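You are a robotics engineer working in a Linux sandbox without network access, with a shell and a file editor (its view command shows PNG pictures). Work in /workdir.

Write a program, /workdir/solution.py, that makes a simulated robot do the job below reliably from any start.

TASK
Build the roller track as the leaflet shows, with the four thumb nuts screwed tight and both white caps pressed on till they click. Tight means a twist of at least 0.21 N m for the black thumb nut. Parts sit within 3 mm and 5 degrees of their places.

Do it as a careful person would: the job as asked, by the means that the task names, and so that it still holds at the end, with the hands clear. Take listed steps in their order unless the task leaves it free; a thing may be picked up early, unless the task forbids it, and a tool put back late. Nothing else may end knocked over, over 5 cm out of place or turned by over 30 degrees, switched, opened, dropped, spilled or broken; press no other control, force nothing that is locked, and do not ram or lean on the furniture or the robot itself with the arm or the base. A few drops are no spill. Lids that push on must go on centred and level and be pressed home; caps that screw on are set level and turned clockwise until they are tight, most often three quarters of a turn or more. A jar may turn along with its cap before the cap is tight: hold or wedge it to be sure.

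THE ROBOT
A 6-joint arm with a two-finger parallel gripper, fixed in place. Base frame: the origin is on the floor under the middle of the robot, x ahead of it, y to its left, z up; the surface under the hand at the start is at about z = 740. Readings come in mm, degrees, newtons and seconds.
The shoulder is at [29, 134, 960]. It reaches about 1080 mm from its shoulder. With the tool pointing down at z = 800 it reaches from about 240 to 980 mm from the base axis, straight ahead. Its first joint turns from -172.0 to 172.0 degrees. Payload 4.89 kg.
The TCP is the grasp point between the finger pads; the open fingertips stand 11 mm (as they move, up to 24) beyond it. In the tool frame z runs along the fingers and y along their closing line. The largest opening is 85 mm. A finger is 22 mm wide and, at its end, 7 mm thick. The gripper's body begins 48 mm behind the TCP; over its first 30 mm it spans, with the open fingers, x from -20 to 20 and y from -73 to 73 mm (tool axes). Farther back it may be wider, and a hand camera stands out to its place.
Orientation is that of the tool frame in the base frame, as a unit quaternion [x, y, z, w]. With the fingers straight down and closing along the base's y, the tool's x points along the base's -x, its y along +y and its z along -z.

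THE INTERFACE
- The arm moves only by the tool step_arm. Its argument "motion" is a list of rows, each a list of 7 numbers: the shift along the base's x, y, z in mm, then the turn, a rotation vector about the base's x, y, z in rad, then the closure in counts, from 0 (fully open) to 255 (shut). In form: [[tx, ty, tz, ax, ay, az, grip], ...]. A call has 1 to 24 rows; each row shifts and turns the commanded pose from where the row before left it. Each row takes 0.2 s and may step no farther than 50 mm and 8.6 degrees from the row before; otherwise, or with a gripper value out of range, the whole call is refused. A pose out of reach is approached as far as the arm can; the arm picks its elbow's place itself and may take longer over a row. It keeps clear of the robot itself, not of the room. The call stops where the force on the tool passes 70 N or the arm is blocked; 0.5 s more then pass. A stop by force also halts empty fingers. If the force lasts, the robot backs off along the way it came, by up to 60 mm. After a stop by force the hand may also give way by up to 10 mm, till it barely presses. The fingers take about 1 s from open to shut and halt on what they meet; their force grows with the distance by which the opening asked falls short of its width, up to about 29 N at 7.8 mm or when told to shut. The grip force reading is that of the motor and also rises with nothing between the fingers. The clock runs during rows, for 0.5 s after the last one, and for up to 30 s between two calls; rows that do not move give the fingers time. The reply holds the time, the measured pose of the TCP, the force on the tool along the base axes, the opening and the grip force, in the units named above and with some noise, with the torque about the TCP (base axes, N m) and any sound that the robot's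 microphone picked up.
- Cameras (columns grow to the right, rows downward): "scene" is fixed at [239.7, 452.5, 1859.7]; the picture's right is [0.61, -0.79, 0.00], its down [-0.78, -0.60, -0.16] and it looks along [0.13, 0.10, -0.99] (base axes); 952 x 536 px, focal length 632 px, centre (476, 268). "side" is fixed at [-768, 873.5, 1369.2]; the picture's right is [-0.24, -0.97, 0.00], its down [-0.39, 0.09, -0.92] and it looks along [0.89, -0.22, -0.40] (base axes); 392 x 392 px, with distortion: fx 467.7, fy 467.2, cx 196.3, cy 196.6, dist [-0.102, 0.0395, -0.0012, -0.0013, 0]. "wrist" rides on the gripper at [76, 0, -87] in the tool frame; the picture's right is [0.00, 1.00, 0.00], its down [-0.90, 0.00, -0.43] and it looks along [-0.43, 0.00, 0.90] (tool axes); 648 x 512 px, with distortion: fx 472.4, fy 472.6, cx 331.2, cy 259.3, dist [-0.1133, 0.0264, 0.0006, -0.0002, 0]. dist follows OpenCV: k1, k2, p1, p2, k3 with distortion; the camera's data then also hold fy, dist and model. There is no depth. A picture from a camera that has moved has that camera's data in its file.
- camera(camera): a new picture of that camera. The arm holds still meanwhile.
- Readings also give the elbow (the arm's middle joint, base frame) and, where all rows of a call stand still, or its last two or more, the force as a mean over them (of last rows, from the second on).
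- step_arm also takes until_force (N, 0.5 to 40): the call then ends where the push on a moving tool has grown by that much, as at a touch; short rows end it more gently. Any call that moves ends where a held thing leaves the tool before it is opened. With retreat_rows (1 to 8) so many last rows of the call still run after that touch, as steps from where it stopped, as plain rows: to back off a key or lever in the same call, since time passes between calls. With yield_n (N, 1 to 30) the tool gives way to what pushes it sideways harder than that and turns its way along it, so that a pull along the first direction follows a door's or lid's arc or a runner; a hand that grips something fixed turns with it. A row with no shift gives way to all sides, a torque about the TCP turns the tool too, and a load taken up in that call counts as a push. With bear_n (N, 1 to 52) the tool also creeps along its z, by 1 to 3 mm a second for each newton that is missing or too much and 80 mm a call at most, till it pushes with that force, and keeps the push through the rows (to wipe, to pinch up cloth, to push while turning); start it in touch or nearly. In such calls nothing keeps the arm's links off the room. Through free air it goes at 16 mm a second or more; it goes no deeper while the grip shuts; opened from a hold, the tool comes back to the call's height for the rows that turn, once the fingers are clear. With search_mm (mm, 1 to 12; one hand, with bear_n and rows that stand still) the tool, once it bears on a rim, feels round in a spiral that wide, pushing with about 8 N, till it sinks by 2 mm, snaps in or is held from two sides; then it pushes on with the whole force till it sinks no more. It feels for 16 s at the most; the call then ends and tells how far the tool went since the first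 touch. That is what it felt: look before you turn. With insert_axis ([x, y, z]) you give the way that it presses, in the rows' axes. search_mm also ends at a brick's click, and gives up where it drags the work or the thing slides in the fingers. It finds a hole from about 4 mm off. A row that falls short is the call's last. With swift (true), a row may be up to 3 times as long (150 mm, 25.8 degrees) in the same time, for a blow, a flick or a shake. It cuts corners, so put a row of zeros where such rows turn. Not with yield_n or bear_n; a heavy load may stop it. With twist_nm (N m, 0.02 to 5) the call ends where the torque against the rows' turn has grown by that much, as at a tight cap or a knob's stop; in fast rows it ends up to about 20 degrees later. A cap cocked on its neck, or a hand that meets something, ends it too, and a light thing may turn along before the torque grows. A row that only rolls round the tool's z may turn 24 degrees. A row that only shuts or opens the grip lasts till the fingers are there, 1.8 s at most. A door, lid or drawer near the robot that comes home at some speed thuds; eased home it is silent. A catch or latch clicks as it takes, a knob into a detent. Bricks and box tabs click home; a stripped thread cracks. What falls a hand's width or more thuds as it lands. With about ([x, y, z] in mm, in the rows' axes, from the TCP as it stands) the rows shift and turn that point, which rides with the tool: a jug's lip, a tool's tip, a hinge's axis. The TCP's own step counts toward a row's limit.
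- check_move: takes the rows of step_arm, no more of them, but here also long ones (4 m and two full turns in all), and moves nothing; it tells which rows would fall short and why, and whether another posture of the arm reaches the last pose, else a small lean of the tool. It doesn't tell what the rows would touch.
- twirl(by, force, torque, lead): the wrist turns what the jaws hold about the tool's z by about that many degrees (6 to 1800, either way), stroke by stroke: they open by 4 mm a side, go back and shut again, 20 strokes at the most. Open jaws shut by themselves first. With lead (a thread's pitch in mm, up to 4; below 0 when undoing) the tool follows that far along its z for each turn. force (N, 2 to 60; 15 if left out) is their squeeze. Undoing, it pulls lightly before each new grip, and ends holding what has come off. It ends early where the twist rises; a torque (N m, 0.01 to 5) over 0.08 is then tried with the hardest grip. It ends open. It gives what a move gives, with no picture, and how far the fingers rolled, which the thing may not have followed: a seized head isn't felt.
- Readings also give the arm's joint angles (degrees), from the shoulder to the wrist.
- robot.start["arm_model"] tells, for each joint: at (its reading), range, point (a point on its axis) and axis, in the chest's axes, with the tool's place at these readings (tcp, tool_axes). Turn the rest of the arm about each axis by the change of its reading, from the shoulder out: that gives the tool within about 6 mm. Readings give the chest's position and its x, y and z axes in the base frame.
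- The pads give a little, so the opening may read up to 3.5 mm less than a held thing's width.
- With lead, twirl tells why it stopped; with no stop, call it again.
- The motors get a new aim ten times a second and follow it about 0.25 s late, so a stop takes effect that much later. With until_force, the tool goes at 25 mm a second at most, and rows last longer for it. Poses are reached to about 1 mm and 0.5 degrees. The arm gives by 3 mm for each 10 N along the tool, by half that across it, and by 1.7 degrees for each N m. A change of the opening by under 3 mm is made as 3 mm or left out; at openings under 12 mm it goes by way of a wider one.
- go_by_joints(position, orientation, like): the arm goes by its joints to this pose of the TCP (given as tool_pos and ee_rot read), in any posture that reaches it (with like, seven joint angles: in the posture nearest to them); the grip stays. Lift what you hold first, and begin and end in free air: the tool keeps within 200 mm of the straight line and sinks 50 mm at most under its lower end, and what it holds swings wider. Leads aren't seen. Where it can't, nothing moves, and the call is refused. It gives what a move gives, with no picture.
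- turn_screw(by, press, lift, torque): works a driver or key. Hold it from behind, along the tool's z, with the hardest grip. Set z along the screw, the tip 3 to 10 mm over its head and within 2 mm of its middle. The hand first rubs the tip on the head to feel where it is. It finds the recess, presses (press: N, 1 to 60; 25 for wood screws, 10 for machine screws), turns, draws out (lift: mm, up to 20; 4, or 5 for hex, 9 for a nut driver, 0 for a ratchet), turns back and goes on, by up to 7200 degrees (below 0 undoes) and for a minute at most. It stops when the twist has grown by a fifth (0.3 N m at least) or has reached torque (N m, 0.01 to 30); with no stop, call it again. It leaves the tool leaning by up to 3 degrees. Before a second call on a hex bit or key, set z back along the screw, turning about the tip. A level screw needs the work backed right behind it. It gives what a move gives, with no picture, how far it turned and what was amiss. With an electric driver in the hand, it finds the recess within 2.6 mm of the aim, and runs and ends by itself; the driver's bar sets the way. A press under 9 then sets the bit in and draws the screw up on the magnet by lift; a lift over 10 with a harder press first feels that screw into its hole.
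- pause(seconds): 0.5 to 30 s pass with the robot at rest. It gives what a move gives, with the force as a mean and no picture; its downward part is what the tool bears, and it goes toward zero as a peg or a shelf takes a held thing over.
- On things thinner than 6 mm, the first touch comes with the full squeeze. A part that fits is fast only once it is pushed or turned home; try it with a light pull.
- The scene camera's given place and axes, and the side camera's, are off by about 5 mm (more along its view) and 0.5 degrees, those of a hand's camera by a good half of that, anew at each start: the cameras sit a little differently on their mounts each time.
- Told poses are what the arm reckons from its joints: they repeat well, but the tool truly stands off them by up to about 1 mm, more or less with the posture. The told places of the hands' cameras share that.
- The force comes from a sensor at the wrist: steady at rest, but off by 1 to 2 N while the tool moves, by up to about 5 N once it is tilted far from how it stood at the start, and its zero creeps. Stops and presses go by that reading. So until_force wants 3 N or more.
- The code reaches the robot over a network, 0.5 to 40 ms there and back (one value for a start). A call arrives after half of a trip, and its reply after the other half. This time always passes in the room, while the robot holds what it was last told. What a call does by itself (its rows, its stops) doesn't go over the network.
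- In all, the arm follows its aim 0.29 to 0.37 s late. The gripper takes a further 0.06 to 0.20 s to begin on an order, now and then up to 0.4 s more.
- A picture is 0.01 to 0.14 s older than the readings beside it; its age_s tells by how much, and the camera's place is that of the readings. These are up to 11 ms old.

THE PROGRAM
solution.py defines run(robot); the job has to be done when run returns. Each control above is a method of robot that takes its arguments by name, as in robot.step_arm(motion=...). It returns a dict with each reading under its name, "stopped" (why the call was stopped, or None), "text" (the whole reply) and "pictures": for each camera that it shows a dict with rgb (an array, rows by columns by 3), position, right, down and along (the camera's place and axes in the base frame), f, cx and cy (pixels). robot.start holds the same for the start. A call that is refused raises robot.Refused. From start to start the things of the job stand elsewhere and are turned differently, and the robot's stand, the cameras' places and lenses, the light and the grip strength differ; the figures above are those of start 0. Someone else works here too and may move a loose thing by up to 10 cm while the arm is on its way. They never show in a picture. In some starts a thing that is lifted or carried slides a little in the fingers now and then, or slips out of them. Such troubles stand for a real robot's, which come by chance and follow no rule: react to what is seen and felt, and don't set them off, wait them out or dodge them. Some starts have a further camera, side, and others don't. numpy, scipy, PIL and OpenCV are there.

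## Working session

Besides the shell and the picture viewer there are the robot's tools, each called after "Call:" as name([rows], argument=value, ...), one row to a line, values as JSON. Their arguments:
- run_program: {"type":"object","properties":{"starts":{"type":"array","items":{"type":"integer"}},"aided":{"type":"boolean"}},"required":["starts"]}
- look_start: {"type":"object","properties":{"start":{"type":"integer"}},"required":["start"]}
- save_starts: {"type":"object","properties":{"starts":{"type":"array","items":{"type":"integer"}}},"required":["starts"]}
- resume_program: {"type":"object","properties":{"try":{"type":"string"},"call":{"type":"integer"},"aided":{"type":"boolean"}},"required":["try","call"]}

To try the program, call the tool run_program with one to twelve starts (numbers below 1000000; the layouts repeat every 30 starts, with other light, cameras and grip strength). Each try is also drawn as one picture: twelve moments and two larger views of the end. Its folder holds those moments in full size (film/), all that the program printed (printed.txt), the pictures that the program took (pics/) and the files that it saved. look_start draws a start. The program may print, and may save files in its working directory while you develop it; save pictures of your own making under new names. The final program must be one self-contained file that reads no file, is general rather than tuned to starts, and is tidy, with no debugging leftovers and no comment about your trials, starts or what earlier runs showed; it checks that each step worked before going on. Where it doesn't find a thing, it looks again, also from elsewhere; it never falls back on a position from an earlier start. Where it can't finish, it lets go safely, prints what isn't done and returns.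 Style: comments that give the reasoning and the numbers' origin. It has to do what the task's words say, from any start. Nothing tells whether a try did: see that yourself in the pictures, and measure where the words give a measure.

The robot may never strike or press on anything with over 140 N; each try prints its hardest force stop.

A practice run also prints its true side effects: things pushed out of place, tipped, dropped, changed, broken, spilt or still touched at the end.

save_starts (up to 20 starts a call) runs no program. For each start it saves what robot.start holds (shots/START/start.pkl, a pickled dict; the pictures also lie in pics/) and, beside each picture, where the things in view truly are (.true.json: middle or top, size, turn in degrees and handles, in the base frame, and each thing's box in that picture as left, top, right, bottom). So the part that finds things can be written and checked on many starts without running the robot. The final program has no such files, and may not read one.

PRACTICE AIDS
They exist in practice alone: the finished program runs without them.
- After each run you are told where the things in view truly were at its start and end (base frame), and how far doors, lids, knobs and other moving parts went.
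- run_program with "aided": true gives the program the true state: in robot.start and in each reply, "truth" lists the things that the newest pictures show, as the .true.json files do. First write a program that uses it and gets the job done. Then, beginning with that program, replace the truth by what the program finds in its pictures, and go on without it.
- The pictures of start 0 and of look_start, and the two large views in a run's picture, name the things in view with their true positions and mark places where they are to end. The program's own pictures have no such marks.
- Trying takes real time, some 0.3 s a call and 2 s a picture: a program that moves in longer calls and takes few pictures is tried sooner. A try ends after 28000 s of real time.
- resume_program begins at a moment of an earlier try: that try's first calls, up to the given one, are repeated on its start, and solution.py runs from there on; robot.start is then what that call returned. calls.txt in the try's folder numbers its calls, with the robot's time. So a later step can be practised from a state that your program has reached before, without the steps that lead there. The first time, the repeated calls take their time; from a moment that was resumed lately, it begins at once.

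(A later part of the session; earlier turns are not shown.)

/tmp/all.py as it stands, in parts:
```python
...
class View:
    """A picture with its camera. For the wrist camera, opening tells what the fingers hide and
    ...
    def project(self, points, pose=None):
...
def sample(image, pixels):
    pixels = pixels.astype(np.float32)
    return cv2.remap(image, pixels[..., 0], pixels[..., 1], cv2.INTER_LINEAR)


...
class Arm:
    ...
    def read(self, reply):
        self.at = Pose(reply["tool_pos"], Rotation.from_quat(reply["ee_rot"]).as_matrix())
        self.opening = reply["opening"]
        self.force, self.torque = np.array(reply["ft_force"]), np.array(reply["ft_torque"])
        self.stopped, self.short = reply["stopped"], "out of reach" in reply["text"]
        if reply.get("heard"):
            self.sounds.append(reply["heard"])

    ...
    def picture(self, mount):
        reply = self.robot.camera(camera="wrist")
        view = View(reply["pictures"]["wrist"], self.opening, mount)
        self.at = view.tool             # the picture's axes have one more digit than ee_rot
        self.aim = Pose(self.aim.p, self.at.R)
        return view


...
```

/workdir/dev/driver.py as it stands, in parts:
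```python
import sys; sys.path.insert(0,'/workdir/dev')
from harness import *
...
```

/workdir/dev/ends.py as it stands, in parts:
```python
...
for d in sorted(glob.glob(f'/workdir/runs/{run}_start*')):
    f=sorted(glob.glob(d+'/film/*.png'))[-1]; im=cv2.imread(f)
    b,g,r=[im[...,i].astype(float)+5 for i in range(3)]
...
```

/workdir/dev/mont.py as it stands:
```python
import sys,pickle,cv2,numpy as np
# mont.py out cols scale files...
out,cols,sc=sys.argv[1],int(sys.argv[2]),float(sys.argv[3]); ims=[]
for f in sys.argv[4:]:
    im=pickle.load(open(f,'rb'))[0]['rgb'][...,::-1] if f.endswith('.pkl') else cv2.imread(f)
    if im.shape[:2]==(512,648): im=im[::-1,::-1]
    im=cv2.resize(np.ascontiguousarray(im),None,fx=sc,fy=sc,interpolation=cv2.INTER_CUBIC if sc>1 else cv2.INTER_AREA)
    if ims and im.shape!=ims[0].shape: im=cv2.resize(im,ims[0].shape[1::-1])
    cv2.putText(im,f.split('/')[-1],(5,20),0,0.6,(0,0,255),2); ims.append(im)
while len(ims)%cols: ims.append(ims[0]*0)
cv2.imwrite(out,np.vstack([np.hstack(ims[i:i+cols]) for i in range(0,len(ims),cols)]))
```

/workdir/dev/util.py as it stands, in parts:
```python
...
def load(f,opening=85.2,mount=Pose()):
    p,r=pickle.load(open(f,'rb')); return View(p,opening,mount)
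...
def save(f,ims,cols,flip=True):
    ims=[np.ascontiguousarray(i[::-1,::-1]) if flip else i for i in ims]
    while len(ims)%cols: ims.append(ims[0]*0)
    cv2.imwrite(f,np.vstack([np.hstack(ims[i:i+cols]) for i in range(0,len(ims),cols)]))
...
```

View /tmp/ends.png

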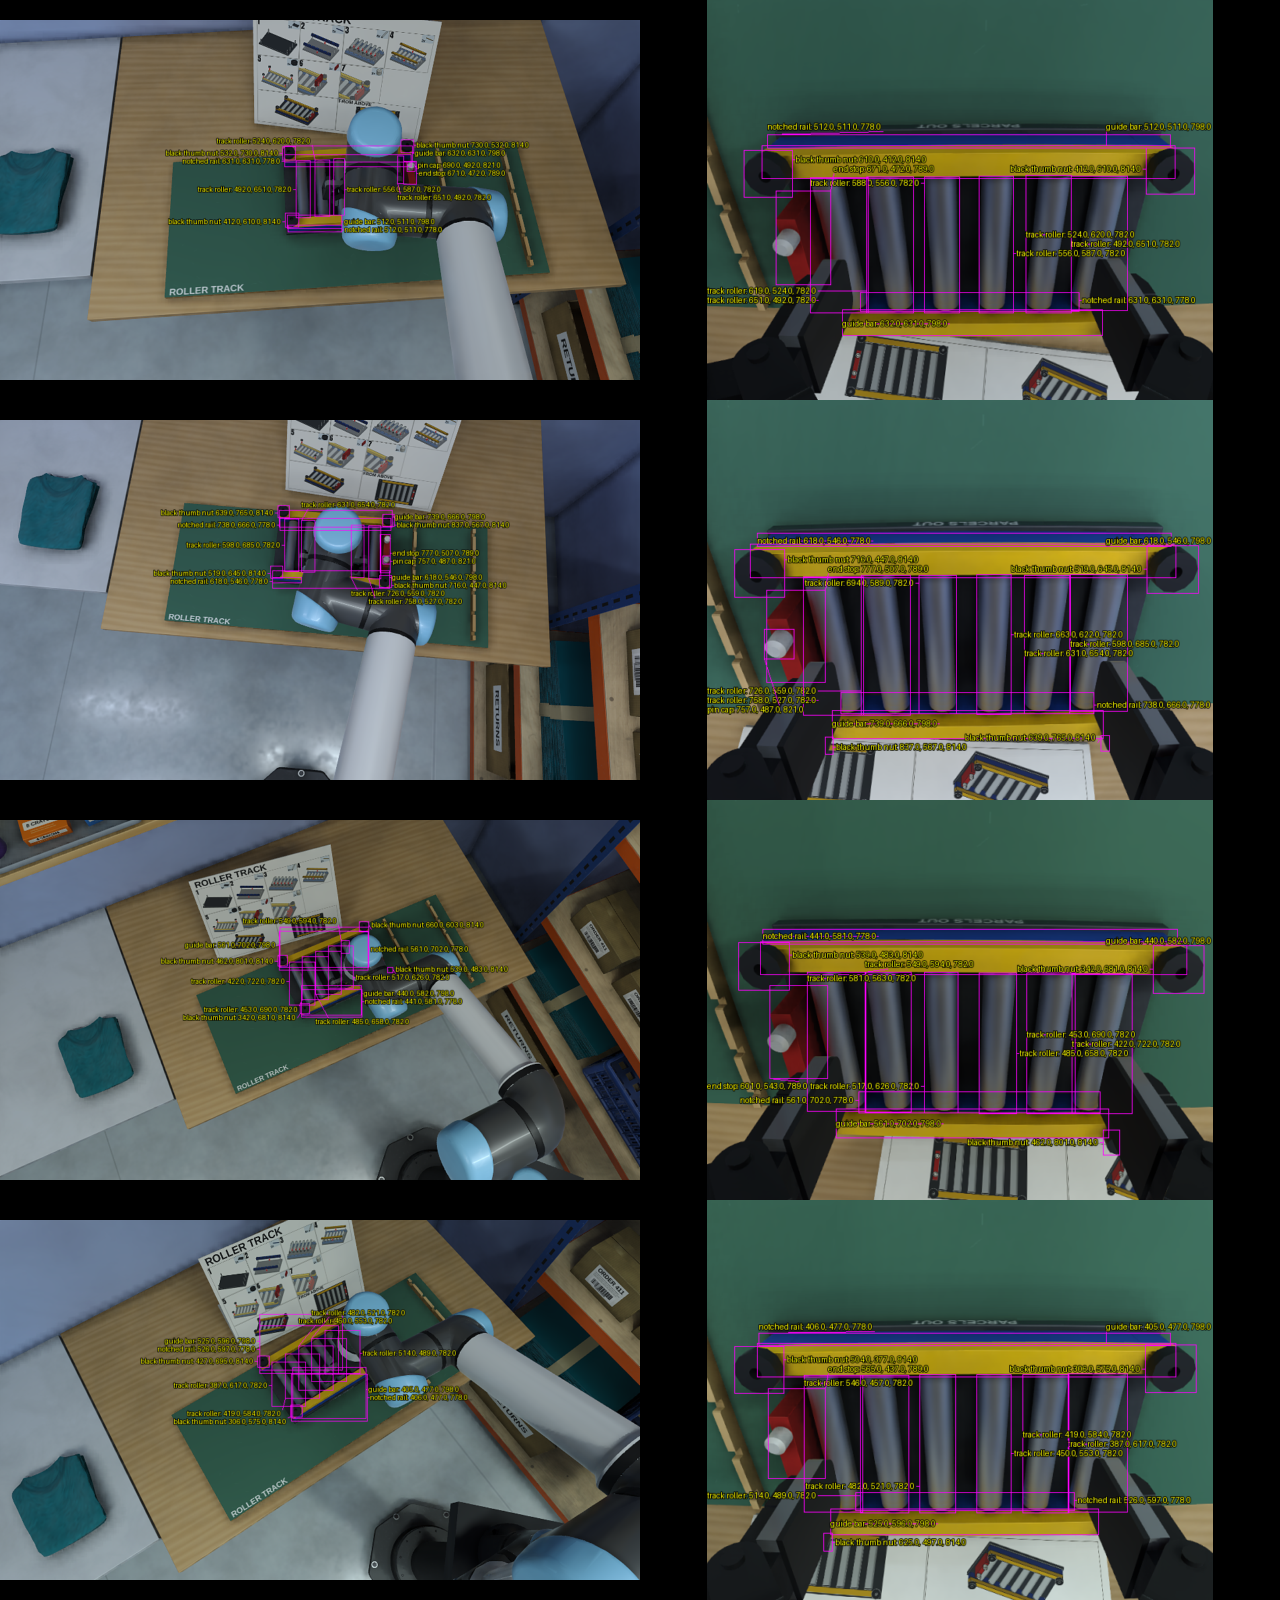

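Call:
run_program(starts=[152,154,158,162,163,164,165,167,168,169,170,172])

```text
start 152: the program ran to its end; ended at 2010 s after 896 calls; force stops 0; side effects: none; picture: runs/036_start152/film.png
truly, at the start (base frame, mm): notched rail middle [412.0, 653.0, 764.0], turned -135.0 degrees; guide bar middle [338.0, 734.0, 760.0], turned 45.0 degrees; notched rail middle [373.0, 692.0, 764.0], turned 45.0 degrees; guide bar middle [276.0, 741.0, 760.0], turned 44.0 degrees; track roller middle [687.0, 185.0, 766.0], turned 45.0 degrees; track roller middle [726.0, 223.0, 766.0], turned 45.0 degrees; track roller middle [764.0, 262.0, 766.0], turned 45.0 degrees; track roller middle [803.0, 301.0, 766.0], turned 45.0 degrees; track roller middle [842.0, 340.0, 766.0], turned 45.0 degrees; track roller middle [881.0, 379.0, 766.0], turned 45.0 degrees; end stop middle [582.0, 356.0, 775.0], turned 45.0 degrees; black thumb nut middle [470.0, 385.0, 760.0], turned 142.0 degrees; black thumb nut middle [413.0, 505.0, 760.0], turned 40.0 degrees; black thumb nut middle [355.0, 529.0, 760.0], turned -125.0 degrees; black thumb nut middle [504.0, 334.0, 760.0], turned 161.0 degrees; pin cap middle [452.0, 435.0, 760.0], turned -104.0 degrees
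truly, at the end (base frame, mm): notched rail middle [668.0, 596.0, 778.0], turned -45.0 degrees; guide bar middle [547.0, 476.0, 798.0], turned -45.0 degrees; notched rail middle [547.0, 476.0, 778.0], turned 135.0 degrees; guide bar middle [667.0, 596.0, 798.0], turned -45.0 degrees; track roller middle [528.0, 615.0, 782.0], turned 135.0 degrees; track roller middle [560.0, 584.0, 782.0], turned 135.0 degrees; track roller middle [592.0, 552.0, 782.0], turned 135.0 degrees; track roller middle [624.0, 520.0, 782.0], turned 135.0 degrees; track roller middle [655.0, 488.0, 782.0], turned 135.0 degrees; track roller middle [687.0, 457.0, 782.0], turned 135.0 degrees; end stop middle [706.0, 437.0, 789.0], turned 135.0 degrees; black thumb nut middle [645.0, 377.0, 814.0], turned -102.0 degrees; black thumb nut middle [568.0, 695.0, 814.0], turned 168.0 degrees; black thumb nut middle [766.0, 497.0, 814.0], turned -17.0 degrees; black thumb nut middle [448.0, 575.0, 814.0], turned -53.0 degrees; pin cap middle [686.0, 417.0, 821.0], turned -114.0 degrees
near rail: the part has slipped out of the fingers
near guide bar: the part has slipped out of the fingers
The roller track is built.

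start 154: the program ran to its end; ended at 1880 s after 874 calls; force stops 0; side effects: none; picture: runs/036_start154/film.png
truly, at the start (base frame, mm): notched rail middle [342.0, 653.0, 764.0], turned -135.0 degrees; guide bar middle [160.0, 800.0, 755.0], turned -127.0 degrees; notched rail middle [286.0, 704.0, 764.0], turned -144.0 degrees; guide bar middle [235.0, 757.0, 760.0], turned -132.0 degrees; track roller middle [616.0, 185.0, 766.0], turned 45.0 degrees; track roller middle [655.0, 223.0, 766.0], turned 45.0 degrees; track roller middle [694.0, 262.0, 766.0], turned 45.0 degrees; track roller middle [733.0, 301.0, 766.0], turned 45.0 degrees; track roller middle [771.0, 340.0, 766.0], turned 45.0 degrees; track roller middle [810.0, 379.0, 766.0], turned 45.0 degrees; end stop middle [540.0, 284.0, 775.0], turned -45.0 degrees; black thumb nut middle [378.0, 438.0, 760.0], turned -126.0 degrees; black thumb nut middle [389.0, 369.0, 760.0], turned -174.0 degrees; black thumb nut middle [262.0, 508.0, 760.0], turned 133.0 degrees; black thumb nut middle [419.0, 467.0, 760.0], turned 32.0 degrees; pin cap middle [631.0, 377.0, 760.0], turned 57.0 degrees
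truly, at the end (base frame, mm): notched rail middle [597.0, 597.0, 778.0], turned -45.0 degrees; guide bar middle [477.0, 477.0, 798.0], turned 135.0 degrees; notched rail middle [476.0, 476.0, 778.0], turned 135.0 degrees; guide bar middle [596.0, 597.0, 798.0], turned 135.0 degrees; track roller middle [457.0, 616.0, 782.0], turned 135.0 degrees; track roller middle [489.0, 585.0, 782.0], turned 135.0 degrees; track roller middle [521.0, 553.0, 782.0], turned 135.0 degrees; track roller middle [552.0, 521.0, 782.0], turned 135.0 degrees; track roller middle [584.0, 489.0, 782.0], turned 135.0 degrees; track roller middle [616.0, 457.0, 782.0], turned 135.0 degrees; end stop middle [636.0, 437.0, 789.0], turned -45.0 degrees; black thumb nut middle [575.0, 377.0, 814.0], turned -17.0 degrees; black thumb nut middle [377.0, 575.0, 814.0], turned -30.0 degrees; black thumb nut middle [695.0, 497.0, 814.0], turned -129.0 degrees; black thumb nut middle [497.0, 695.0, 814.0], turned 163.0 degrees; pin cap middle [615.0, 417.0, 821.0], turned 133.0 degrees
end stop: the part has slipped out of the fingers
The roller track is built.

start 158: the program ran to its end; ended at 1702 s after 739 calls; force stops 0; side effects: none; picture: runs/036_start158/film.png
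truly, at the start (base frame, mm): notched rail middle [271.0, 653.0, 764.0], turned -135.0 degrees; guide bar middle [197.0, 734.0, 760.0], turned 45.0 degrees; notched rail middle [232.0, 692.0, 764.0], turned 45.0 degrees; guide bar middle [132.0, 774.0, 760.0], turned -122.0 degrees; track roller middle [545.0, 185.0, 766.0], turned 45.0 degrees; track roller middle [584.0, 223.0, 766.0], turned 45.0 degrees; track roller middle [623.0, 262.0, 766.0], turned 45.0 degrees; track roller middle [662.0, 301.0, 766.0], turned 45.0 degrees; track roller middle [701.0, 340.0, 766.0], turned 45.0 degrees; track roller middle [740.0, 379.0, 766.0], turned 45.0 degrees; end stop middle [470.0, 351.0, 775.0], turned -146.0 degrees; black thumb nut middle [458.0, 286.0, 760.0], turned 36.0 degrees; black thumb nut middle [245.0, 545.0, 760.0], turned -92.0 degrees; black thumb nut middle [297.0, 433.0, 760.0], turned 156.0 degrees; black thumb nut middle [345.0, 468.0, 760.0], turned 165.0 degrees; pin cap middle [405.0, 347.0, 760.0], turned 131.0 degrees
truly, at the end (base frame, mm): notched rail middle [526.0, 596.0, 778.0], turned -45.0 degrees; guide bar middle [526.0, 596.0, 798.0], turned -45.0 degrees; notched rail middle [405.0, 476.0, 778.0], turned 135.0 degrees; guide bar middle [405.0, 476.0, 798.0], turned 135.0 degrees; track roller middle [387.0, 616.0, 782.0], turned 135.0 degrees; track roller middle [418.0, 585.0, 782.0], turned 135.0 degrees; track roller middle [449.0, 552.0, 782.0], turned 135.0 degrees; track roller middle [482.0, 520.0, 782.0], turned 135.0 degrees; track roller middle [513.0, 488.0, 782.0], turned 135.0 degrees; track roller middle [545.0, 457.0, 782.0], turned 135.0 degrees; end stop middle [565.0, 437.0, 789.0], turned -45.0 degrees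; black thumb nut middle [306.0, 575.0, 814.0], turned -164.0 degrees; black thumb nut middle [427.0, 695.0, 814.0], turned 29.0 degrees; black thumb nut middle [504.0, 377.0, 814.0], turned -94.0 degrees; black thumb nut middle [625.0, 497.0, 814.0], turned -81.0 degrees; pin cap middle [584.0, 457.0, 821.0], turned 136.0 degrees
The roller track is built.

start 162: the program ran to its end; ended at 1750 s after 779 calls; force stops 0; side effects: none; picture: runs/036_start162/film.png
truly, at the start (base frame, mm): notched rail middle [342.0, 723.0, 764.0], turned -135.0 degrees; guide bar middle [267.0, 805.0, 760.0], turned 45.0 degrees; notched rail middle [303.0, 762.0, 764.0], turned 45.0 degrees; guide bar middle [223.0, 912.0, 759.0], turned 16.0 degrees; track roller middle [616.0, 255.0, 766.0], turned 45.0 degrees; track roller middle [655.0, 294.0, 766.0], turned 45.0 degrees; track roller middle [694.0, 333.0, 766.0], turned 45.0 degrees; track roller middle [733.0, 372.0, 766.0], turned 45.0 degrees; track roller middle [771.0, 411.0, 766.0], turned 45.0 degrees; track roller middle [810.0, 450.0, 766.0], turned 45.0 degrees; end stop middle [511.0, 426.0, 775.0], turned 45.0 degrees; black thumb nut middle [273.0, 570.0, 760.0], turned 107.0 degrees; black thumb nut middle [295.0, 515.0, 751.0], turned 142.0 degrees; black thumb nut middle [369.0, 501.0, 760.0], turned 95.0 degrees; black thumb nut middle [450.0, 501.0, 760.0], turned -81.0 degrees; pin cap middle [382.0, 560.0, 760.0], turned 57.0 degrees
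truly, at the end (base frame, mm): notched rail middle [596.0, 667.0, 778.0], turned -45.0 degrees; guide bar middle [596.0, 667.0, 798.0], turned -45.0 degrees; notched rail middle [476.0, 547.0, 778.0], turned 135.0 degrees; guide bar middle [476.0, 547.0, 798.0], turned -45.0 degrees; track roller middle [457.0, 687.0, 782.0], turned 135.0 degrees; track roller middle [488.0, 655.0, 782.0], turned 135.0 degrees; track roller middle [521.0, 623.0, 782.0], turned 135.0 degrees; track roller middle [552.0, 591.0, 782.0], turned 135.0 degrees; track roller middle [584.0, 559.0, 782.0], turned 135.0 degrees; track roller middle [616.0, 528.0, 782.0], turned 135.0 degrees; end stop middle [635.0, 508.0, 789.0], turned 135.0 degrees; black thumb nut middle [575.0, 447.0, 814.0], turned -156.0 degrees; black thumb nut middle [497.0, 766.0, 814.0], turned -103.0 degrees; black thumb nut middle [377.0, 646.0, 814.0], turned -124.0 degrees; black thumb nut middle [695.0, 568.0, 814.0], turned 33.0 degrees; pin cap middle [615.0, 488.0, 821.0], turned 42.0 degrees
The roller track is built.

start 163: the program ran to its end; ended at 1936 s after 850 calls; force stops 0; side effects: none; picture: runs/036_start163/film.png
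truly, at the start (base frame, mm): notched rail middle [306.0, 759.0, 764.0], turned -135.0 degrees; guide bar middle [232.0, 840.0, 760.0], turned 45.0 degrees; notched rail middle [267.0, 798.0, 764.0], turned 45.0 degrees; guide bar middle [193.0, 879.0, 760.0], turned 45.0 degrees; track roller middle [581.0, 291.0, 766.0], turned 45.0 degrees; track roller middle [619.0, 330.0, 766.0], turned 45.0 degrees; track roller middle [658.0, 368.0, 766.0], turned 45.0 degrees; track roller middle [697.0, 407.0, 766.0], turned 45.0 degrees; track roller middle [736.0, 446.0, 766.0], turned 45.0 degrees; track roller middle [775.0, 485.0, 766.0], turned 45.0 degrees; end stop middle [431.0, 424.0, 775.0], turned 137.0 degrees; black thumb nut middle [247.0, 612.0, 760.0], turned 23.0 degrees; black thumb nut middle [273.0, 666.0, 760.0], turned -104.0 degrees; black thumb nut middle [467.0, 392.0, 760.0], turned 52.0 degrees; black thumb nut middle [428.0, 531.0, 760.0], turned 22.0 degrees; pin cap middle [621.0, 489.0, 760.0], turned 5.0 degrees
truly, at the end (base frame, mm): notched rail middle [561.0, 703.0, 778.0], turned -45.0 degrees; guide bar middle [561.0, 701.0, 798.0], turned 135.0 degrees; notched rail middle [441.0, 582.0, 778.0], turned 135.0 degrees; guide bar middle [441.0, 581.0, 798.0], turned 135.0 degrees; track roller middle [423.0, 722.0, 782.0], turned 135.0 degrees; track roller middle [453.0, 690.0, 782.0], turned 135.0 degrees; track roller middle [485.0, 658.0, 782.0], turned 135.0 degrees; track roller middle [517.0, 627.0, 782.0], turned 135.0 degrees; track roller middle [549.0, 594.0, 782.0], turned 135.0 degrees; track roller middle [581.0, 563.0, 782.0], turned -45.0 degrees; end stop middle [600.0, 543.0, 789.0], turned 135.0 degrees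; black thumb nut middle [540.0, 483.0, 814.0], turned 121.0 degrees; black thumb nut middle [462.0, 801.0, 814.0], turned 21.0 degrees; black thumb nut middle [342.0, 681.0, 814.0], turned -110.0 degrees; black thumb nut middle [660.0, 603.0, 814.0], turned 144.0 degrees; pin cap middle [580.0, 523.0, 821.0], turned 51.0 degrees
far rail: the part has slipped out of the fingers
roller 6: the part has slipped out of the fingers
near guide bar: the part has slipped out of the fingers
The roller track is built.

start 164: the program ran to its end; ended at 1924 s after 858 calls; force stops 0; side effects: none; picture: runs/036_start164/film.png
truly, at the start (base frame, mm): notched rail middle [306.0, 759.0, 764.0], turned -135.0 degrees; guide bar middle [232.0, 840.0, 760.0], turned 45.0 degrees; notched rail middle [267.0, 798.0, 764.0], turned 45.0 degrees; guide bar middle [117.0, 869.0, 760.0], turned -151.0 degrees; track roller middle [581.0, 291.0, 766.0], turned 45.0 degrees; track roller middle [619.0, 330.0, 766.0], turned 45.0 degrees; track roller middle [658.0, 368.0, 766.0], turned 45.0 degrees; track roller middle [697.0, 407.0, 766.0], turned 45.0 degrees; track roller middle [736.0, 446.0, 766.0], turned 45.0 degrees; track roller middle [775.0, 485.0, 766.0], turned 45.0 degrees; end stop middle [440.0, 470.0, 775.0], turned 164.0 degrees; black thumb nut middle [272.0, 635.0, 760.0], turned -59.0 degrees; black thumb nut middle [224.0, 602.0, 760.0], turned 39.0 degrees; black thumb nut middle [416.0, 535.0, 760.0], turned 70.0 degrees; black thumb nut middle [338.0, 513.0, 760.0], turned 87.0 degrees; pin cap middle [573.0, 461.0, 760.0], turned -14.0 degrees
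truly, at the end (base frame, mm): notched rail middle [561.0, 703.0, 778.0], turned -45.0 degrees; guide bar middle [561.0, 702.0, 798.0], turned 135.0 degrees; notched rail middle [441.0, 582.0, 778.0], turned 135.0 degrees; guide bar middle [440.0, 581.0, 798.0], turned -45.0 degrees; track roller middle [422.0, 722.0, 782.0], turned 135.0 degrees; track roller middle [454.0, 691.0, 782.0], turned 135.0 degrees; track roller middle [486.0, 659.0, 782.0], turned 135.0 degrees; track roller middle [518.0, 627.0, 782.0], turned 135.0 degrees; track roller middle [549.0, 595.0, 782.0], turned 135.0 degrees; track roller middle [581.0, 563.0, 782.0], turned 135.0 degrees; end stop middle [600.0, 543.0, 789.0], turned 135.0 degrees; black thumb nut middle [660.0, 603.0, 814.0], turned 48.0 degrees; black thumb nut middle [539.0, 483.0, 814.0], turned 136.0 degrees; black thumb nut middle [462.0, 801.0, 814.0], turned -119.0 degrees; black thumb nut middle [341.0, 681.0, 814.0], turned -133.0 degrees; pin cap middle [580.0, 523.0, 821.0], turned -119.0 degrees
roller 2: the part has slipped out of the fingers
far cap: the cap is no longer where it was
near cap: the cap is no longer where it was
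The roller track is built.

start 165: the program ran to its end; ended at 1719 s after 732 calls; force stops 0; side effects: none; picture: runs/036_start165/film.png
truly, at the start (base frame, mm): notched rail middle [342.0, 723.0, 764.0], turned -135.0 degrees; guide bar middle [221.0, 939.0, 755.0], turned -124.0 degrees; notched rail middle [303.0, 762.0, 764.0], turned 45.0 degrees; guide bar middle [289.0, 807.0, 760.0], turned 45.0 degrees; track roller middle [616.0, 255.0, 766.0], turned 45.0 degrees; track roller middle [655.0, 294.0, 766.0], turned 45.0 degrees; track roller middle [694.0, 333.0, 766.0], turned 45.0 degrees; track roller middle [733.0, 372.0, 766.0], turned 45.0 degrees; track roller middle [771.0, 411.0, 766.0], turned 45.0 degrees; track roller middle [810.0, 450.0, 766.0], turned 45.0 degrees; end stop middle [503.0, 380.0, 775.0], turned -44.0 degrees; black thumb nut middle [432.0, 435.0, 760.0], turned 123.0 degrees; black thumb nut middle [284.0, 550.0, 760.0], turned -114.0 degrees; black thumb nut middle [469.0, 476.0, 760.0], turned -177.0 degrees; black thumb nut middle [371.0, 462.0, 760.0], turned 65.0 degrees; pin cap middle [339.0, 533.0, 760.0], turned 155.0 degrees
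truly, at the end (base frame, mm): notched rail middle [596.0, 667.0, 778.0], turned -45.0 degrees; guide bar middle [477.0, 546.0, 798.0], turned 135.0 degrees; notched rail middle [476.0, 547.0, 778.0], turned 135.0 degrees; guide bar middle [596.0, 668.0, 798.0], turned -45.0 degrees; track roller middle [457.0, 687.0, 782.0], turned 135.0 degrees; track roller middle [489.0, 655.0, 782.0], turned 135.0 degrees; track roller middle [521.0, 623.0, 782.0], turned 135.0 degrees; track roller middle [552.0, 592.0, 782.0], turned 135.0 degrees; track roller middle [584.0, 560.0, 782.0], turned 135.0 degrees; track roller middle [616.0, 528.0, 782.0], turned 135.0 degrees; end stop middle [635.0, 508.0, 789.0], turned -45.0 degrees; black thumb nut middle [575.0, 448.0, 814.0], turned -106.0 degrees; black thumb nut middle [695.0, 568.0, 814.0], turned -5.0 degrees; black thumb nut middle [497.0, 766.0, 814.0], turned -25.0 degrees; black thumb nut middle [377.0, 646.0, 814.0], turned -159.0 degrees; pin cap middle [655.0, 528.0, 821.0], turned 128.0 degrees
The roller track is built.

start 167: the program ran to its end; ended at 1709 s after 764 calls; force stops 0; side effects: none; picture: runs/036_start167/film.png
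truly, at the start (base frame, mm): notched rail middle [377.0, 759.0, 764.0], turned -135.0 degrees; guide bar middle [303.0, 840.0, 760.0], turned 45.0 degrees; notched rail middle [338.0, 798.0, 764.0], turned 45.0 degrees; guide bar middle [190.0, 932.0, 756.0], turned -96.0 degrees; track roller middle [651.0, 291.0, 766.0], turned 45.0 degrees; track roller middle [690.0, 330.0, 766.0], turned 45.0 degrees; track roller middle [729.0, 368.0, 766.0], turned 45.0 degrees; track roller middle [768.0, 407.0, 766.0], turned 45.0 degrees; track roller middle [807.0, 446.0, 766.0], turned 45.0 degrees; track roller middle [846.0, 485.0, 766.0], turned 45.0 degrees; end stop middle [438.0, 590.0, 775.0], turned 40.0 degrees; black thumb nut middle [366.0, 649.0, 760.0], turned -45.0 degrees; black thumb nut middle [538.0, 405.0, 760.0], turned 135.0 degrees; black thumb nut middle [402.0, 530.0, 760.0], turned -64.0 degrees; black thumb nut middle [317.0, 614.0, 760.0], turned 110.0 degrees; pin cap middle [450.0, 487.0, 760.0], turned 99.0 degrees
truly, at the end (base frame, mm): notched rail middle [632.0, 703.0, 778.0], turned -45.0 degrees; guide bar middle [631.0, 702.0, 798.0], turned -45.0 degrees; notched rail middle [511.0, 583.0, 778.0], turned 135.0 degrees; guide bar middle [511.0, 581.0, 798.0], turned 135.0 degrees; track roller middle [492.0, 723.0, 782.0], turned 135.0 degrees; track roller middle [524.0, 691.0, 782.0], turned 135.0 degrees; track roller middle [556.0, 659.0, 782.0], turned 135.0 degrees; track roller middle [588.0, 627.0, 782.0], turned 135.0 degrees; track roller middle [620.0, 595.0, 782.0], turned 135.0 degrees; track roller middle [651.0, 563.0, 782.0], turned 135.0 degrees; end stop middle [670.0, 542.0, 789.0], turned -45.0 degrees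; black thumb nut middle [533.0, 801.0, 814.0], turned 4.0 degrees; black thumb nut middle [412.0, 681.0, 814.0], turned -74.0 degrees; black thumb nut middle [610.0, 483.0, 814.0], turned 47.0 degrees; black thumb nut middle [730.0, 603.0, 814.0], turned -153.0 degrees; pin cap middle [690.0, 563.0, 821.0], turned 85.0 degrees
The roller track is built.

start 168: the program ran to its end; ended at 1671 s after 727 calls; force stops 0; side effects: none; picture: runs/036_start168/film.png
truly, at the start (base frame, mm): notched rail middle [342.0, 723.0, 764.0], turned -135.0 degrees; guide bar middle [267.0, 805.0, 760.0], turned 45.0 degrees; notched rail middle [330.0, 794.0, 764.0], turned 43.0 degrees; guide bar middle [255.0, 911.0, 760.0], turned -151.0 degrees; track roller middle [616.0, 255.0, 766.0], turned 45.0 degrees; track roller middle [655.0, 294.0, 766.0], turned 45.0 degrees; track roller middle [694.0, 333.0, 766.0], turned 45.0 degrees; track roller middle [733.0, 372.0, 766.0], turned 45.0 degrees; track roller middle [771.0, 411.0, 766.0], turned 45.0 degrees; track roller middle [810.0, 450.0, 766.0], turned 45.0 degrees; end stop middle [481.0, 354.0, 775.0], turned -116.0 degrees; black thumb nut middle [293.0, 581.0, 760.0], turned 179.0 degrees; black thumb nut middle [452.0, 493.0, 760.0], turned 170.0 degrees; black thumb nut middle [525.0, 421.0, 760.0], turned -3.0 degrees; black thumb nut middle [385.0, 508.0, 760.0], turned 69.0 degrees; pin cap middle [413.0, 420.0, 760.0], turned -21.0 degrees
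truly, at the end (base frame, mm): notched rail middle [597.0, 667.0, 778.0], turned -45.0 degrees; guide bar middle [596.0, 667.0, 798.0], turned -45.0 degrees; notched rail middle [476.0, 546.0, 778.0], turned 135.0 degrees; guide bar middle [476.0, 546.0, 798.0], turned 135.0 degrees; track roller middle [457.0, 686.0, 782.0], turned 135.0 degrees; track roller middle [488.0, 654.0, 782.0], turned 135.0 degrees; track roller middle [520.0, 622.0, 782.0], turned 135.0 degrees; track roller middle [552.0, 590.0, 782.0], turned 135.0 degrees; track roller middle [585.0, 559.0, 782.0], turned 135.0 degrees; track roller middle [616.0, 527.0, 782.0], turned 135.0 degrees; end stop middle [635.0, 507.0, 789.0], turned -45.0 degrees; black thumb nut middle [575.0, 448.0, 814.0], turned -78.0 degrees; black thumb nut middle [497.0, 766.0, 814.0], turned -51.0 degrees; black thumb nut middle [695.0, 568.0, 814.0], turned 127.0 degrees; black thumb nut middle [377.0, 645.0, 814.0], turned -152.0 degrees; pin cap middle [655.0, 527.0, 821.0], turned -19.0 degrees
The roller track is built.

start 169: the program ran to its end; ended at 1771 s after 772 calls; force stops 0; side effects: none; picture: runs/036_start169/film.png
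truly, at the start (base frame, mm): notched rail middle [377.0, 688.0, 764.0], turned -135.0 degrees; guide bar middle [298.0, 899.0, 760.0], turned -137.0 degrees; notched rail middle [338.0, 727.0, 764.0], turned 45.0 degrees; guide bar middle [264.0, 808.0, 760.0], turned 45.0 degrees; track roller middle [651.0, 220.0, 766.0], turned 45.0 degrees; track roller middle [690.0, 259.0, 766.0], turned 45.0 degrees; track roller middle [729.0, 298.0, 766.0], turned 45.0 degrees; track roller middle [768.0, 337.0, 766.0], turned 45.0 degrees; track roller middle [807.0, 375.0, 766.0], turned 45.0 degrees; track roller middle [846.0, 414.0, 766.0], turned 45.0 degrees; end stop middle [440.0, 414.0, 775.0], turned 58.0 degrees; black thumb nut middle [366.0, 554.0, 760.0], turned 68.0 degrees; black thumb nut middle [420.0, 515.0, 760.0], turned -108.0 degrees; black thumb nut middle [571.0, 308.0, 760.0], turned -114.0 degrees; black thumb nut middle [474.0, 457.0, 760.0], turned -4.0 degrees; pin cap middle [549.0, 387.0, 760.0], turned -139.0 degrees
truly, at the end (base frame, mm): notched rail middle [632.0, 632.0, 778.0], turned -45.0 degrees; guide bar middle [512.0, 512.0, 798.0], turned 135.0 degrees; notched rail middle [512.0, 512.0, 778.0], turned 135.0 degrees; guide bar middle [632.0, 632.0, 798.0], turned -45.0 degrees; track roller middle [493.0, 652.0, 782.0], turned 135.0 degrees; track roller middle [525.0, 620.0, 782.0], turned 135.0 degrees; track roller middle [556.0, 588.0, 782.0], turned 135.0 degrees; track roller middle [588.0, 557.0, 782.0], turned 135.0 degrees; track roller middle [620.0, 525.0, 782.0], turned 135.0 degrees; track roller middle [651.0, 492.0, 782.0], turned 135.0 degrees; end stop middle [671.0, 471.0, 789.0], turned 135.0 degrees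; black thumb nut middle [533.0, 731.0, 814.0], turned -164.0 degrees; black thumb nut middle [731.0, 533.0, 814.0], turned 7.0 degrees; black thumb nut middle [413.0, 610.0, 814.0], turned 60.0 degrees; black thumb nut middle [610.0, 412.0, 814.0], turned 120.0 degrees; pin cap middle [651.0, 453.0, 821.0], turned -139.0 degrees
far guide bar: the part has slipped out of the fingers
The roller track is built.

start 170: the program ran to its end; ended at 1780 s after 779 calls; force stops 0; side effects: none; picture: runs/036_start170/film.png
truly, at the start (base frame, mm): notched rail middle [412.0, 723.0, 764.0], turned -135.0 degrees; guide bar middle [338.0, 805.0, 760.0], turned 45.0 degrees; notched rail middle [373.0, 762.0, 764.0], turned 45.0 degrees; guide bar middle [247.0, 849.0, 760.0], turned 44.0 degrees; track roller middle [687.0, 255.0, 766.0], turned 45.0 degrees; track roller middle [726.0, 294.0, 766.0], turned 45.0 degrees; track roller middle [764.0, 333.0, 766.0], turned 45.0 degrees; track roller middle [803.0, 372.0, 766.0], turned 45.0 degrees; track roller middle [842.0, 411.0, 766.0], turned 45.0 degrees; track roller middle [881.0, 450.0, 766.0], turned 45.0 degrees; end stop middle [582.0, 426.0, 775.0], turned 45.0 degrees; black thumb nut middle [416.0, 522.0, 760.0], turned -22.0 degrees; black thumb nut middle [366.0, 561.0, 760.0], turned -119.0 degrees; black thumb nut middle [475.0, 540.0, 760.0], turned -45.0 degrees; black thumb nut middle [689.0, 421.0, 760.0], turned 134.0 degrees; pin cap middle [548.0, 356.0, 760.0], turned 117.0 degrees
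truly, at the end (base frame, mm): notched rail middle [668.0, 667.0, 778.0], turned -45.0 degrees; guide bar middle [667.0, 667.0, 798.0], turned -45.0 degrees; notched rail middle [547.0, 546.0, 778.0], turned 135.0 degrees; guide bar middle [547.0, 547.0, 798.0], turned -45.0 degrees; track roller middle [528.0, 686.0, 782.0], turned 135.0 degrees; track roller middle [560.0, 654.0, 782.0], turned 135.0 degrees; track roller middle [592.0, 622.0, 782.0], turned 135.0 degrees; track roller middle [623.0, 589.0, 782.0], turned 135.0 degrees; track roller middle [656.0, 559.0, 782.0], turned 135.0 degrees; track roller middle [687.0, 527.0, 782.0], turned 135.0 degrees; end stop middle [707.0, 508.0, 789.0], turned 135.0 degrees; black thumb nut middle [448.0, 646.0, 814.0], turned 107.0 degrees; black thumb nut middle [645.0, 448.0, 814.0], turned -14.0 degrees; black thumb nut middle [766.0, 568.0, 814.0], turned 69.0 degrees; black thumb nut middle [568.0, 766.0, 814.0], turned 130.0 degrees; pin cap middle [725.0, 527.0, 821.0], turned 118.0 degrees
The roller track is built.

start 172: the program ran to its end; ended at 1753 s after 787 calls; force stops 0; side effects: none; picture: runs/036_start172/film.png
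truly, at the start (base frame, mm): notched rail middle [306.0, 759.0, 764.0], turned -135.0 degrees; guide bar middle [232.0, 840.0, 760.0], turned 45.0 degrees; notched rail middle [267.0, 798.0, 764.0], turned 45.0 degrees; guide bar middle [134.0, 893.0, 759.0], turned -112.0 degrees; track roller middle [581.0, 291.0, 766.0], turned 45.0 degrees; track roller middle [619.0, 330.0, 766.0], turned 45.0 degrees; track roller middle [658.0, 368.0, 766.0], turned 45.0 degrees; track roller middle [697.0, 407.0, 766.0], turned 45.0 degrees; track roller middle [736.0, 446.0, 766.0], turned 45.0 degrees; track roller middle [775.0, 485.0, 766.0], turned 45.0 degrees; end stop middle [460.0, 424.0, 775.0], turned -72.0 degrees; black thumb nut middle [260.0, 630.0, 760.0], turned 130.0 degrees; black thumb nut middle [337.0, 618.0, 760.0], turned 97.0 degrees; black thumb nut middle [388.0, 568.0, 760.0], turned -48.0 degrees; black thumb nut middle [371.0, 455.0, 760.0], turned 20.0 degrees; pin cap middle [276.0, 552.0, 760.0], turned 10.0 degrees
truly, at the end (base frame, mm): notched rail middle [561.0, 702.0, 778.0], turned -45.0 degrees; guide bar middle [561.0, 702.0, 798.0], turned 135.0 degrees; notched rail middle [441.0, 582.0, 778.0], turned 135.0 degrees; guide bar middle [441.0, 582.0, 798.0], turned -45.0 degrees; track roller middle [422.0, 721.0, 782.0], turned 135.0 degrees; track roller middle [454.0, 690.0, 782.0], turned 135.0 degrees; track roller middle [485.0, 657.0, 782.0], turned 135.0 degrees; track roller middle [517.0, 626.0, 782.0], turned 135.0 degrees; track roller middle [549.0, 594.0, 782.0], turned 135.0 degrees; track roller middle [581.0, 563.0, 782.0], turned 135.0 degrees; end stop middle [599.0, 543.0, 789.0], turned -45.0 degrees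; black thumb nut middle [660.0, 603.0, 814.0], turned -120.0 degrees; black thumb nut middle [462.0, 801.0, 814.0], turned -137.0 degrees; black thumb nut middle [540.0, 483.0, 814.0], turned 67.0 degrees; black thumb nut middle [342.0, 681.0, 814.0], turned 163.0 degrees; pin cap middle [620.0, 563.0, 821.0], turned -19.0 degrees
near rail: the rail is no longer where it was
The roller track is built.
```

```bash
cd /workdir; cat > dev/caps.py <<'EOF'
# For each try of a run: the stop in the picture taken with the last cap in hand, and in the last picture.
import sys,glob,cv2,numpy as np
ims=[]
for d in sorted(glob.glob(f'/workdir/runs/{sys.argv[1]}_start*')):
    fs=sorted(glob.glob(d+'/pics/*_wrist.png'),key=lambda f:int(f.split('/')[-1].split('_')[0]))
    pair=[]
    for f in fs[-2:]:
        im=cv2.imread(f)[::-1,::-1]; b,g,r=[im[...,i].astype(float)+5 for i in range(3)]
        m=((r/g>2)&(r/b>2)&(r>40)).astype(np.uint8)
        n,l,st,c=cv2.connectedComponentsWithStats(cv2.dilate(m,np.ones((41,41),np.uint8)))
        k=1+np.argmax(st[1:,4]) if n>1 else 0; cx,cy=st[k,0]+st[k,2]/2,st[k,1]+st[k,3]/2; h=max(st[k,2:4].max()/2,90)
        M=np.array([[80/h,0,80-80/h*cx],[0,80/h,80-80/h*cy]])
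        pair.append(cv2.warpAffine((255*(im/255)**0.75).astype(np.uint8),M,(160,160),flags=cv2.INTER_AREA))
    o=np.hstack(pair); cv2.putText(o,d.split('start')[-1],(5,20),0,0.7,(0,255,255),2); ims.append(o)
while len(ims)%4: ims.append(ims[0]*0)
cv2.imwrite('/tmp/ends.png',np.vstack([np.hstack(ims[i:i+4]) for i in range(0,len(ims),4)]))
EOF
python dev/caps.py 036; ls runs/036_start164/pics/*wrist.png | sed 's/.*\///;s/_wrist.png//' | sort -n | tail -52 | tr '\n' ' '
```

```text
695 763 765 767 769 771 779 781 791 793 795 797 799 801 803 805 809 811 813 815 818 820 822 824 826 828 830 832 834 836 844 858 860 862 864 866 871 873 875 877 879 881 883 885 887 889 891 893 895 897 905 919 
```

View /tmp/ends.png

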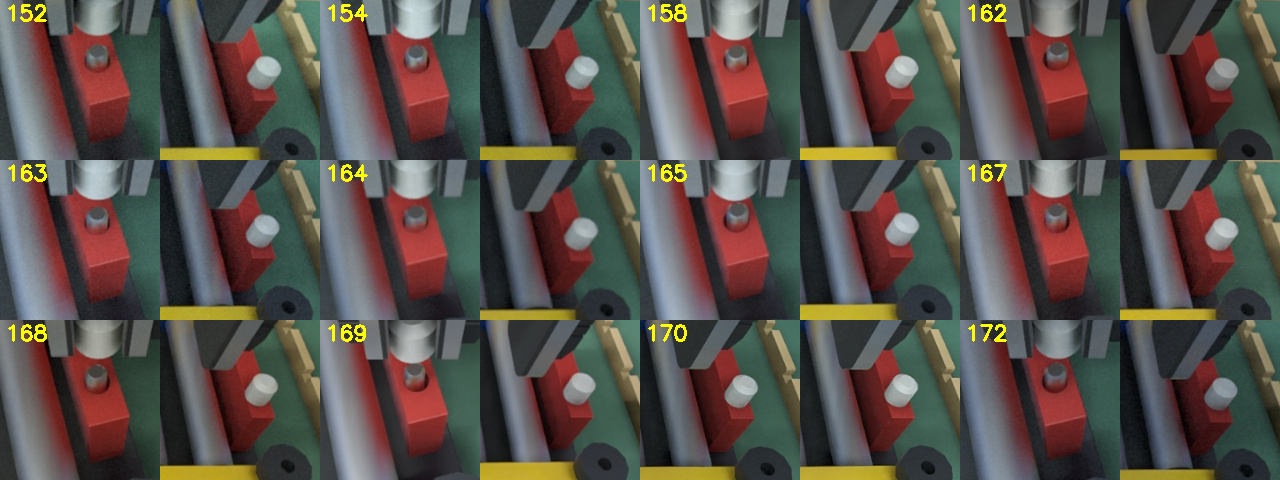

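```bash
cd /workdir; cat > dev/farcap.py <<'EOF'
# farcap.py RUN start:x,y ... (the stop's true end place): crops at the stop in the last scene frame and late wrist pictures
import sys; sys.path.insert(0,'/workdir/dev')
from util import *
def view(f,png=None,opening=None):
    p=json.load(open(f[:-4]+'.json')); p['rgb']=cv2.imread(png or f)[...,::-1]; return View(p,opening)
def crop(v,P,half):
    c=v.project(P); h=half*v.f[0]/np.linalg.norm(P-v.pose.p); M=np.array([[80/h,0,80-80/h*c[0]],[0,80/h,80-80/h*c[1]]])
    return cv2.warpAffine((255*(v.rgb[...,::-1]/255)**0.75).astype(np.uint8),M,(160,160),flags=cv2.INTER_CUBIC)
ims=[]
for a in sys.argv[2:]:
    s,xy=a.split(':'); d=f'/workdir/runs/{sys.argv[1]}_start{s}'; P=np.array([*map(float,xy.split(',')),821]); far=P+[20,20,0]
    f=sorted(glob.glob(d+'/pics/*_scene.png'))[0]; last=sorted(glob.glob(d+'/film/*.png'))[-1]
    o=[crop(view(f,last),P,70)]
    fs=sorted(glob.glob(d+'/pics/*_wrist.png'),key=lambda f:int(f.split('/')[-1].split('_')[0]))[-6:]
    vs=[view(f,opening=85) for f in fs]; vs=[v for v in vs if sample(v.free,v.project(far)[None,None])[0,0]>0]
    o.append(crop(vs[-1],P,70) if vs else o[0]*0)
    o=np.hstack(o); cv2.putText(o,s,(5,20),0,0.7,(0,255,255),2); ims.append(o)
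save('/tmp/ends.png',ims,3,flip=False)
EOF
python dev/farcap.py 036 152:706,437 154:636,437 162:635,508 163:600,543 164:600,543 169:671,471
cd runs/036_start164/pics; python /workdir/dev/mont.py /tmp/m.png 4 0.5 793_wrist.png 795_wrist.png 797_wrist.png 799_wrist.png 860_wrist.png 862_wrist.png 864_wrist.png 866_wrist.png
```

```text
(no output)
```

View /tmp/ends.png

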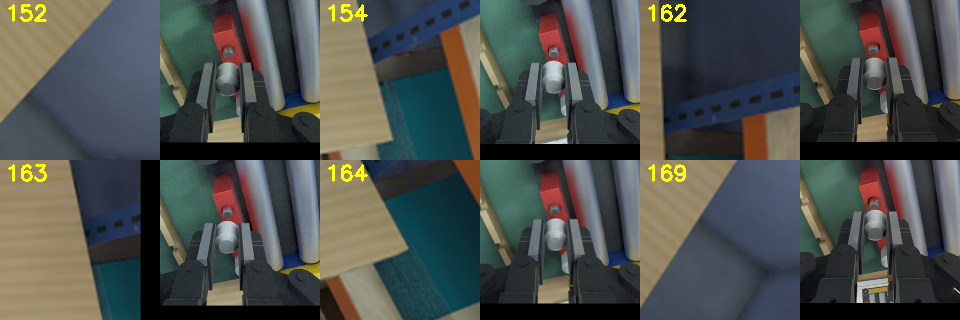

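View /tmp/m.png

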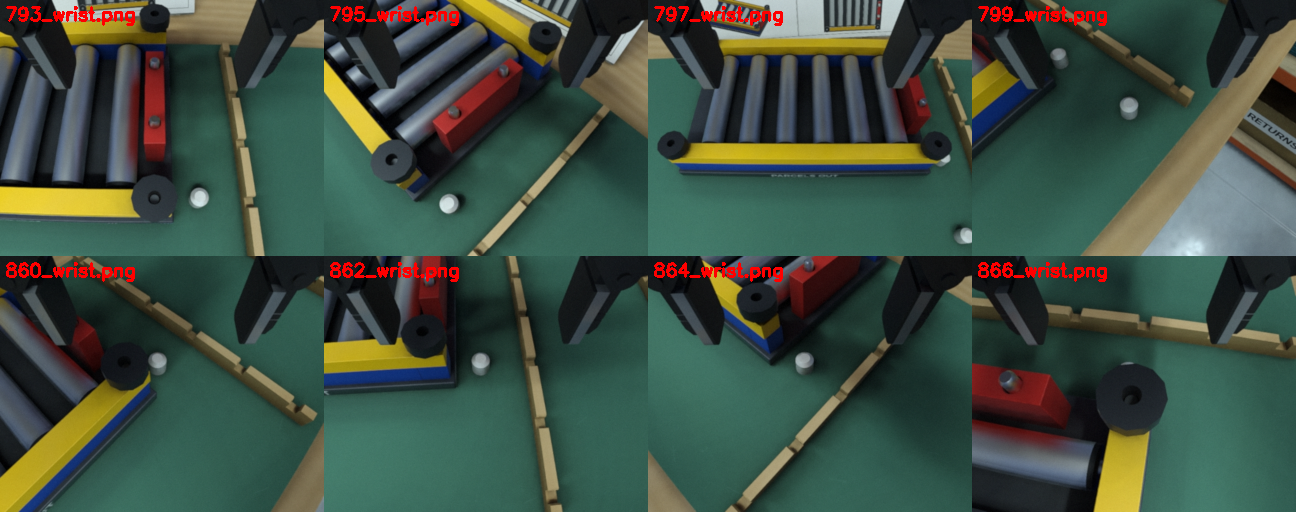

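```bash
cd /workdir; python - <<'EOF'
s=open('dev/farcap.py').read()
s=s.replace("p['rgb']=cv2.imread(png or f)[...,::-1]; return","p['rgb']=cv2.resize(cv2.imread(png or f),cv2.imread(f).shape[1::-1],interpolation=cv2.INTER_AREA)[...,::-1]; return")
open('dev/farcap.py','w').write(s)
EOF
python dev/farcap.py 036 152:706,437 154:636,437 162:635,508 163:600,543 164:600,543 169:671,471
cd runs/036_start164/pics; python /workdir/dev/mont.py /tmp/m.png 4 0.5 801_wrist.png 803_wrist.png 805_wrist.png 834_wrist.png
```

```text
(no output)
```

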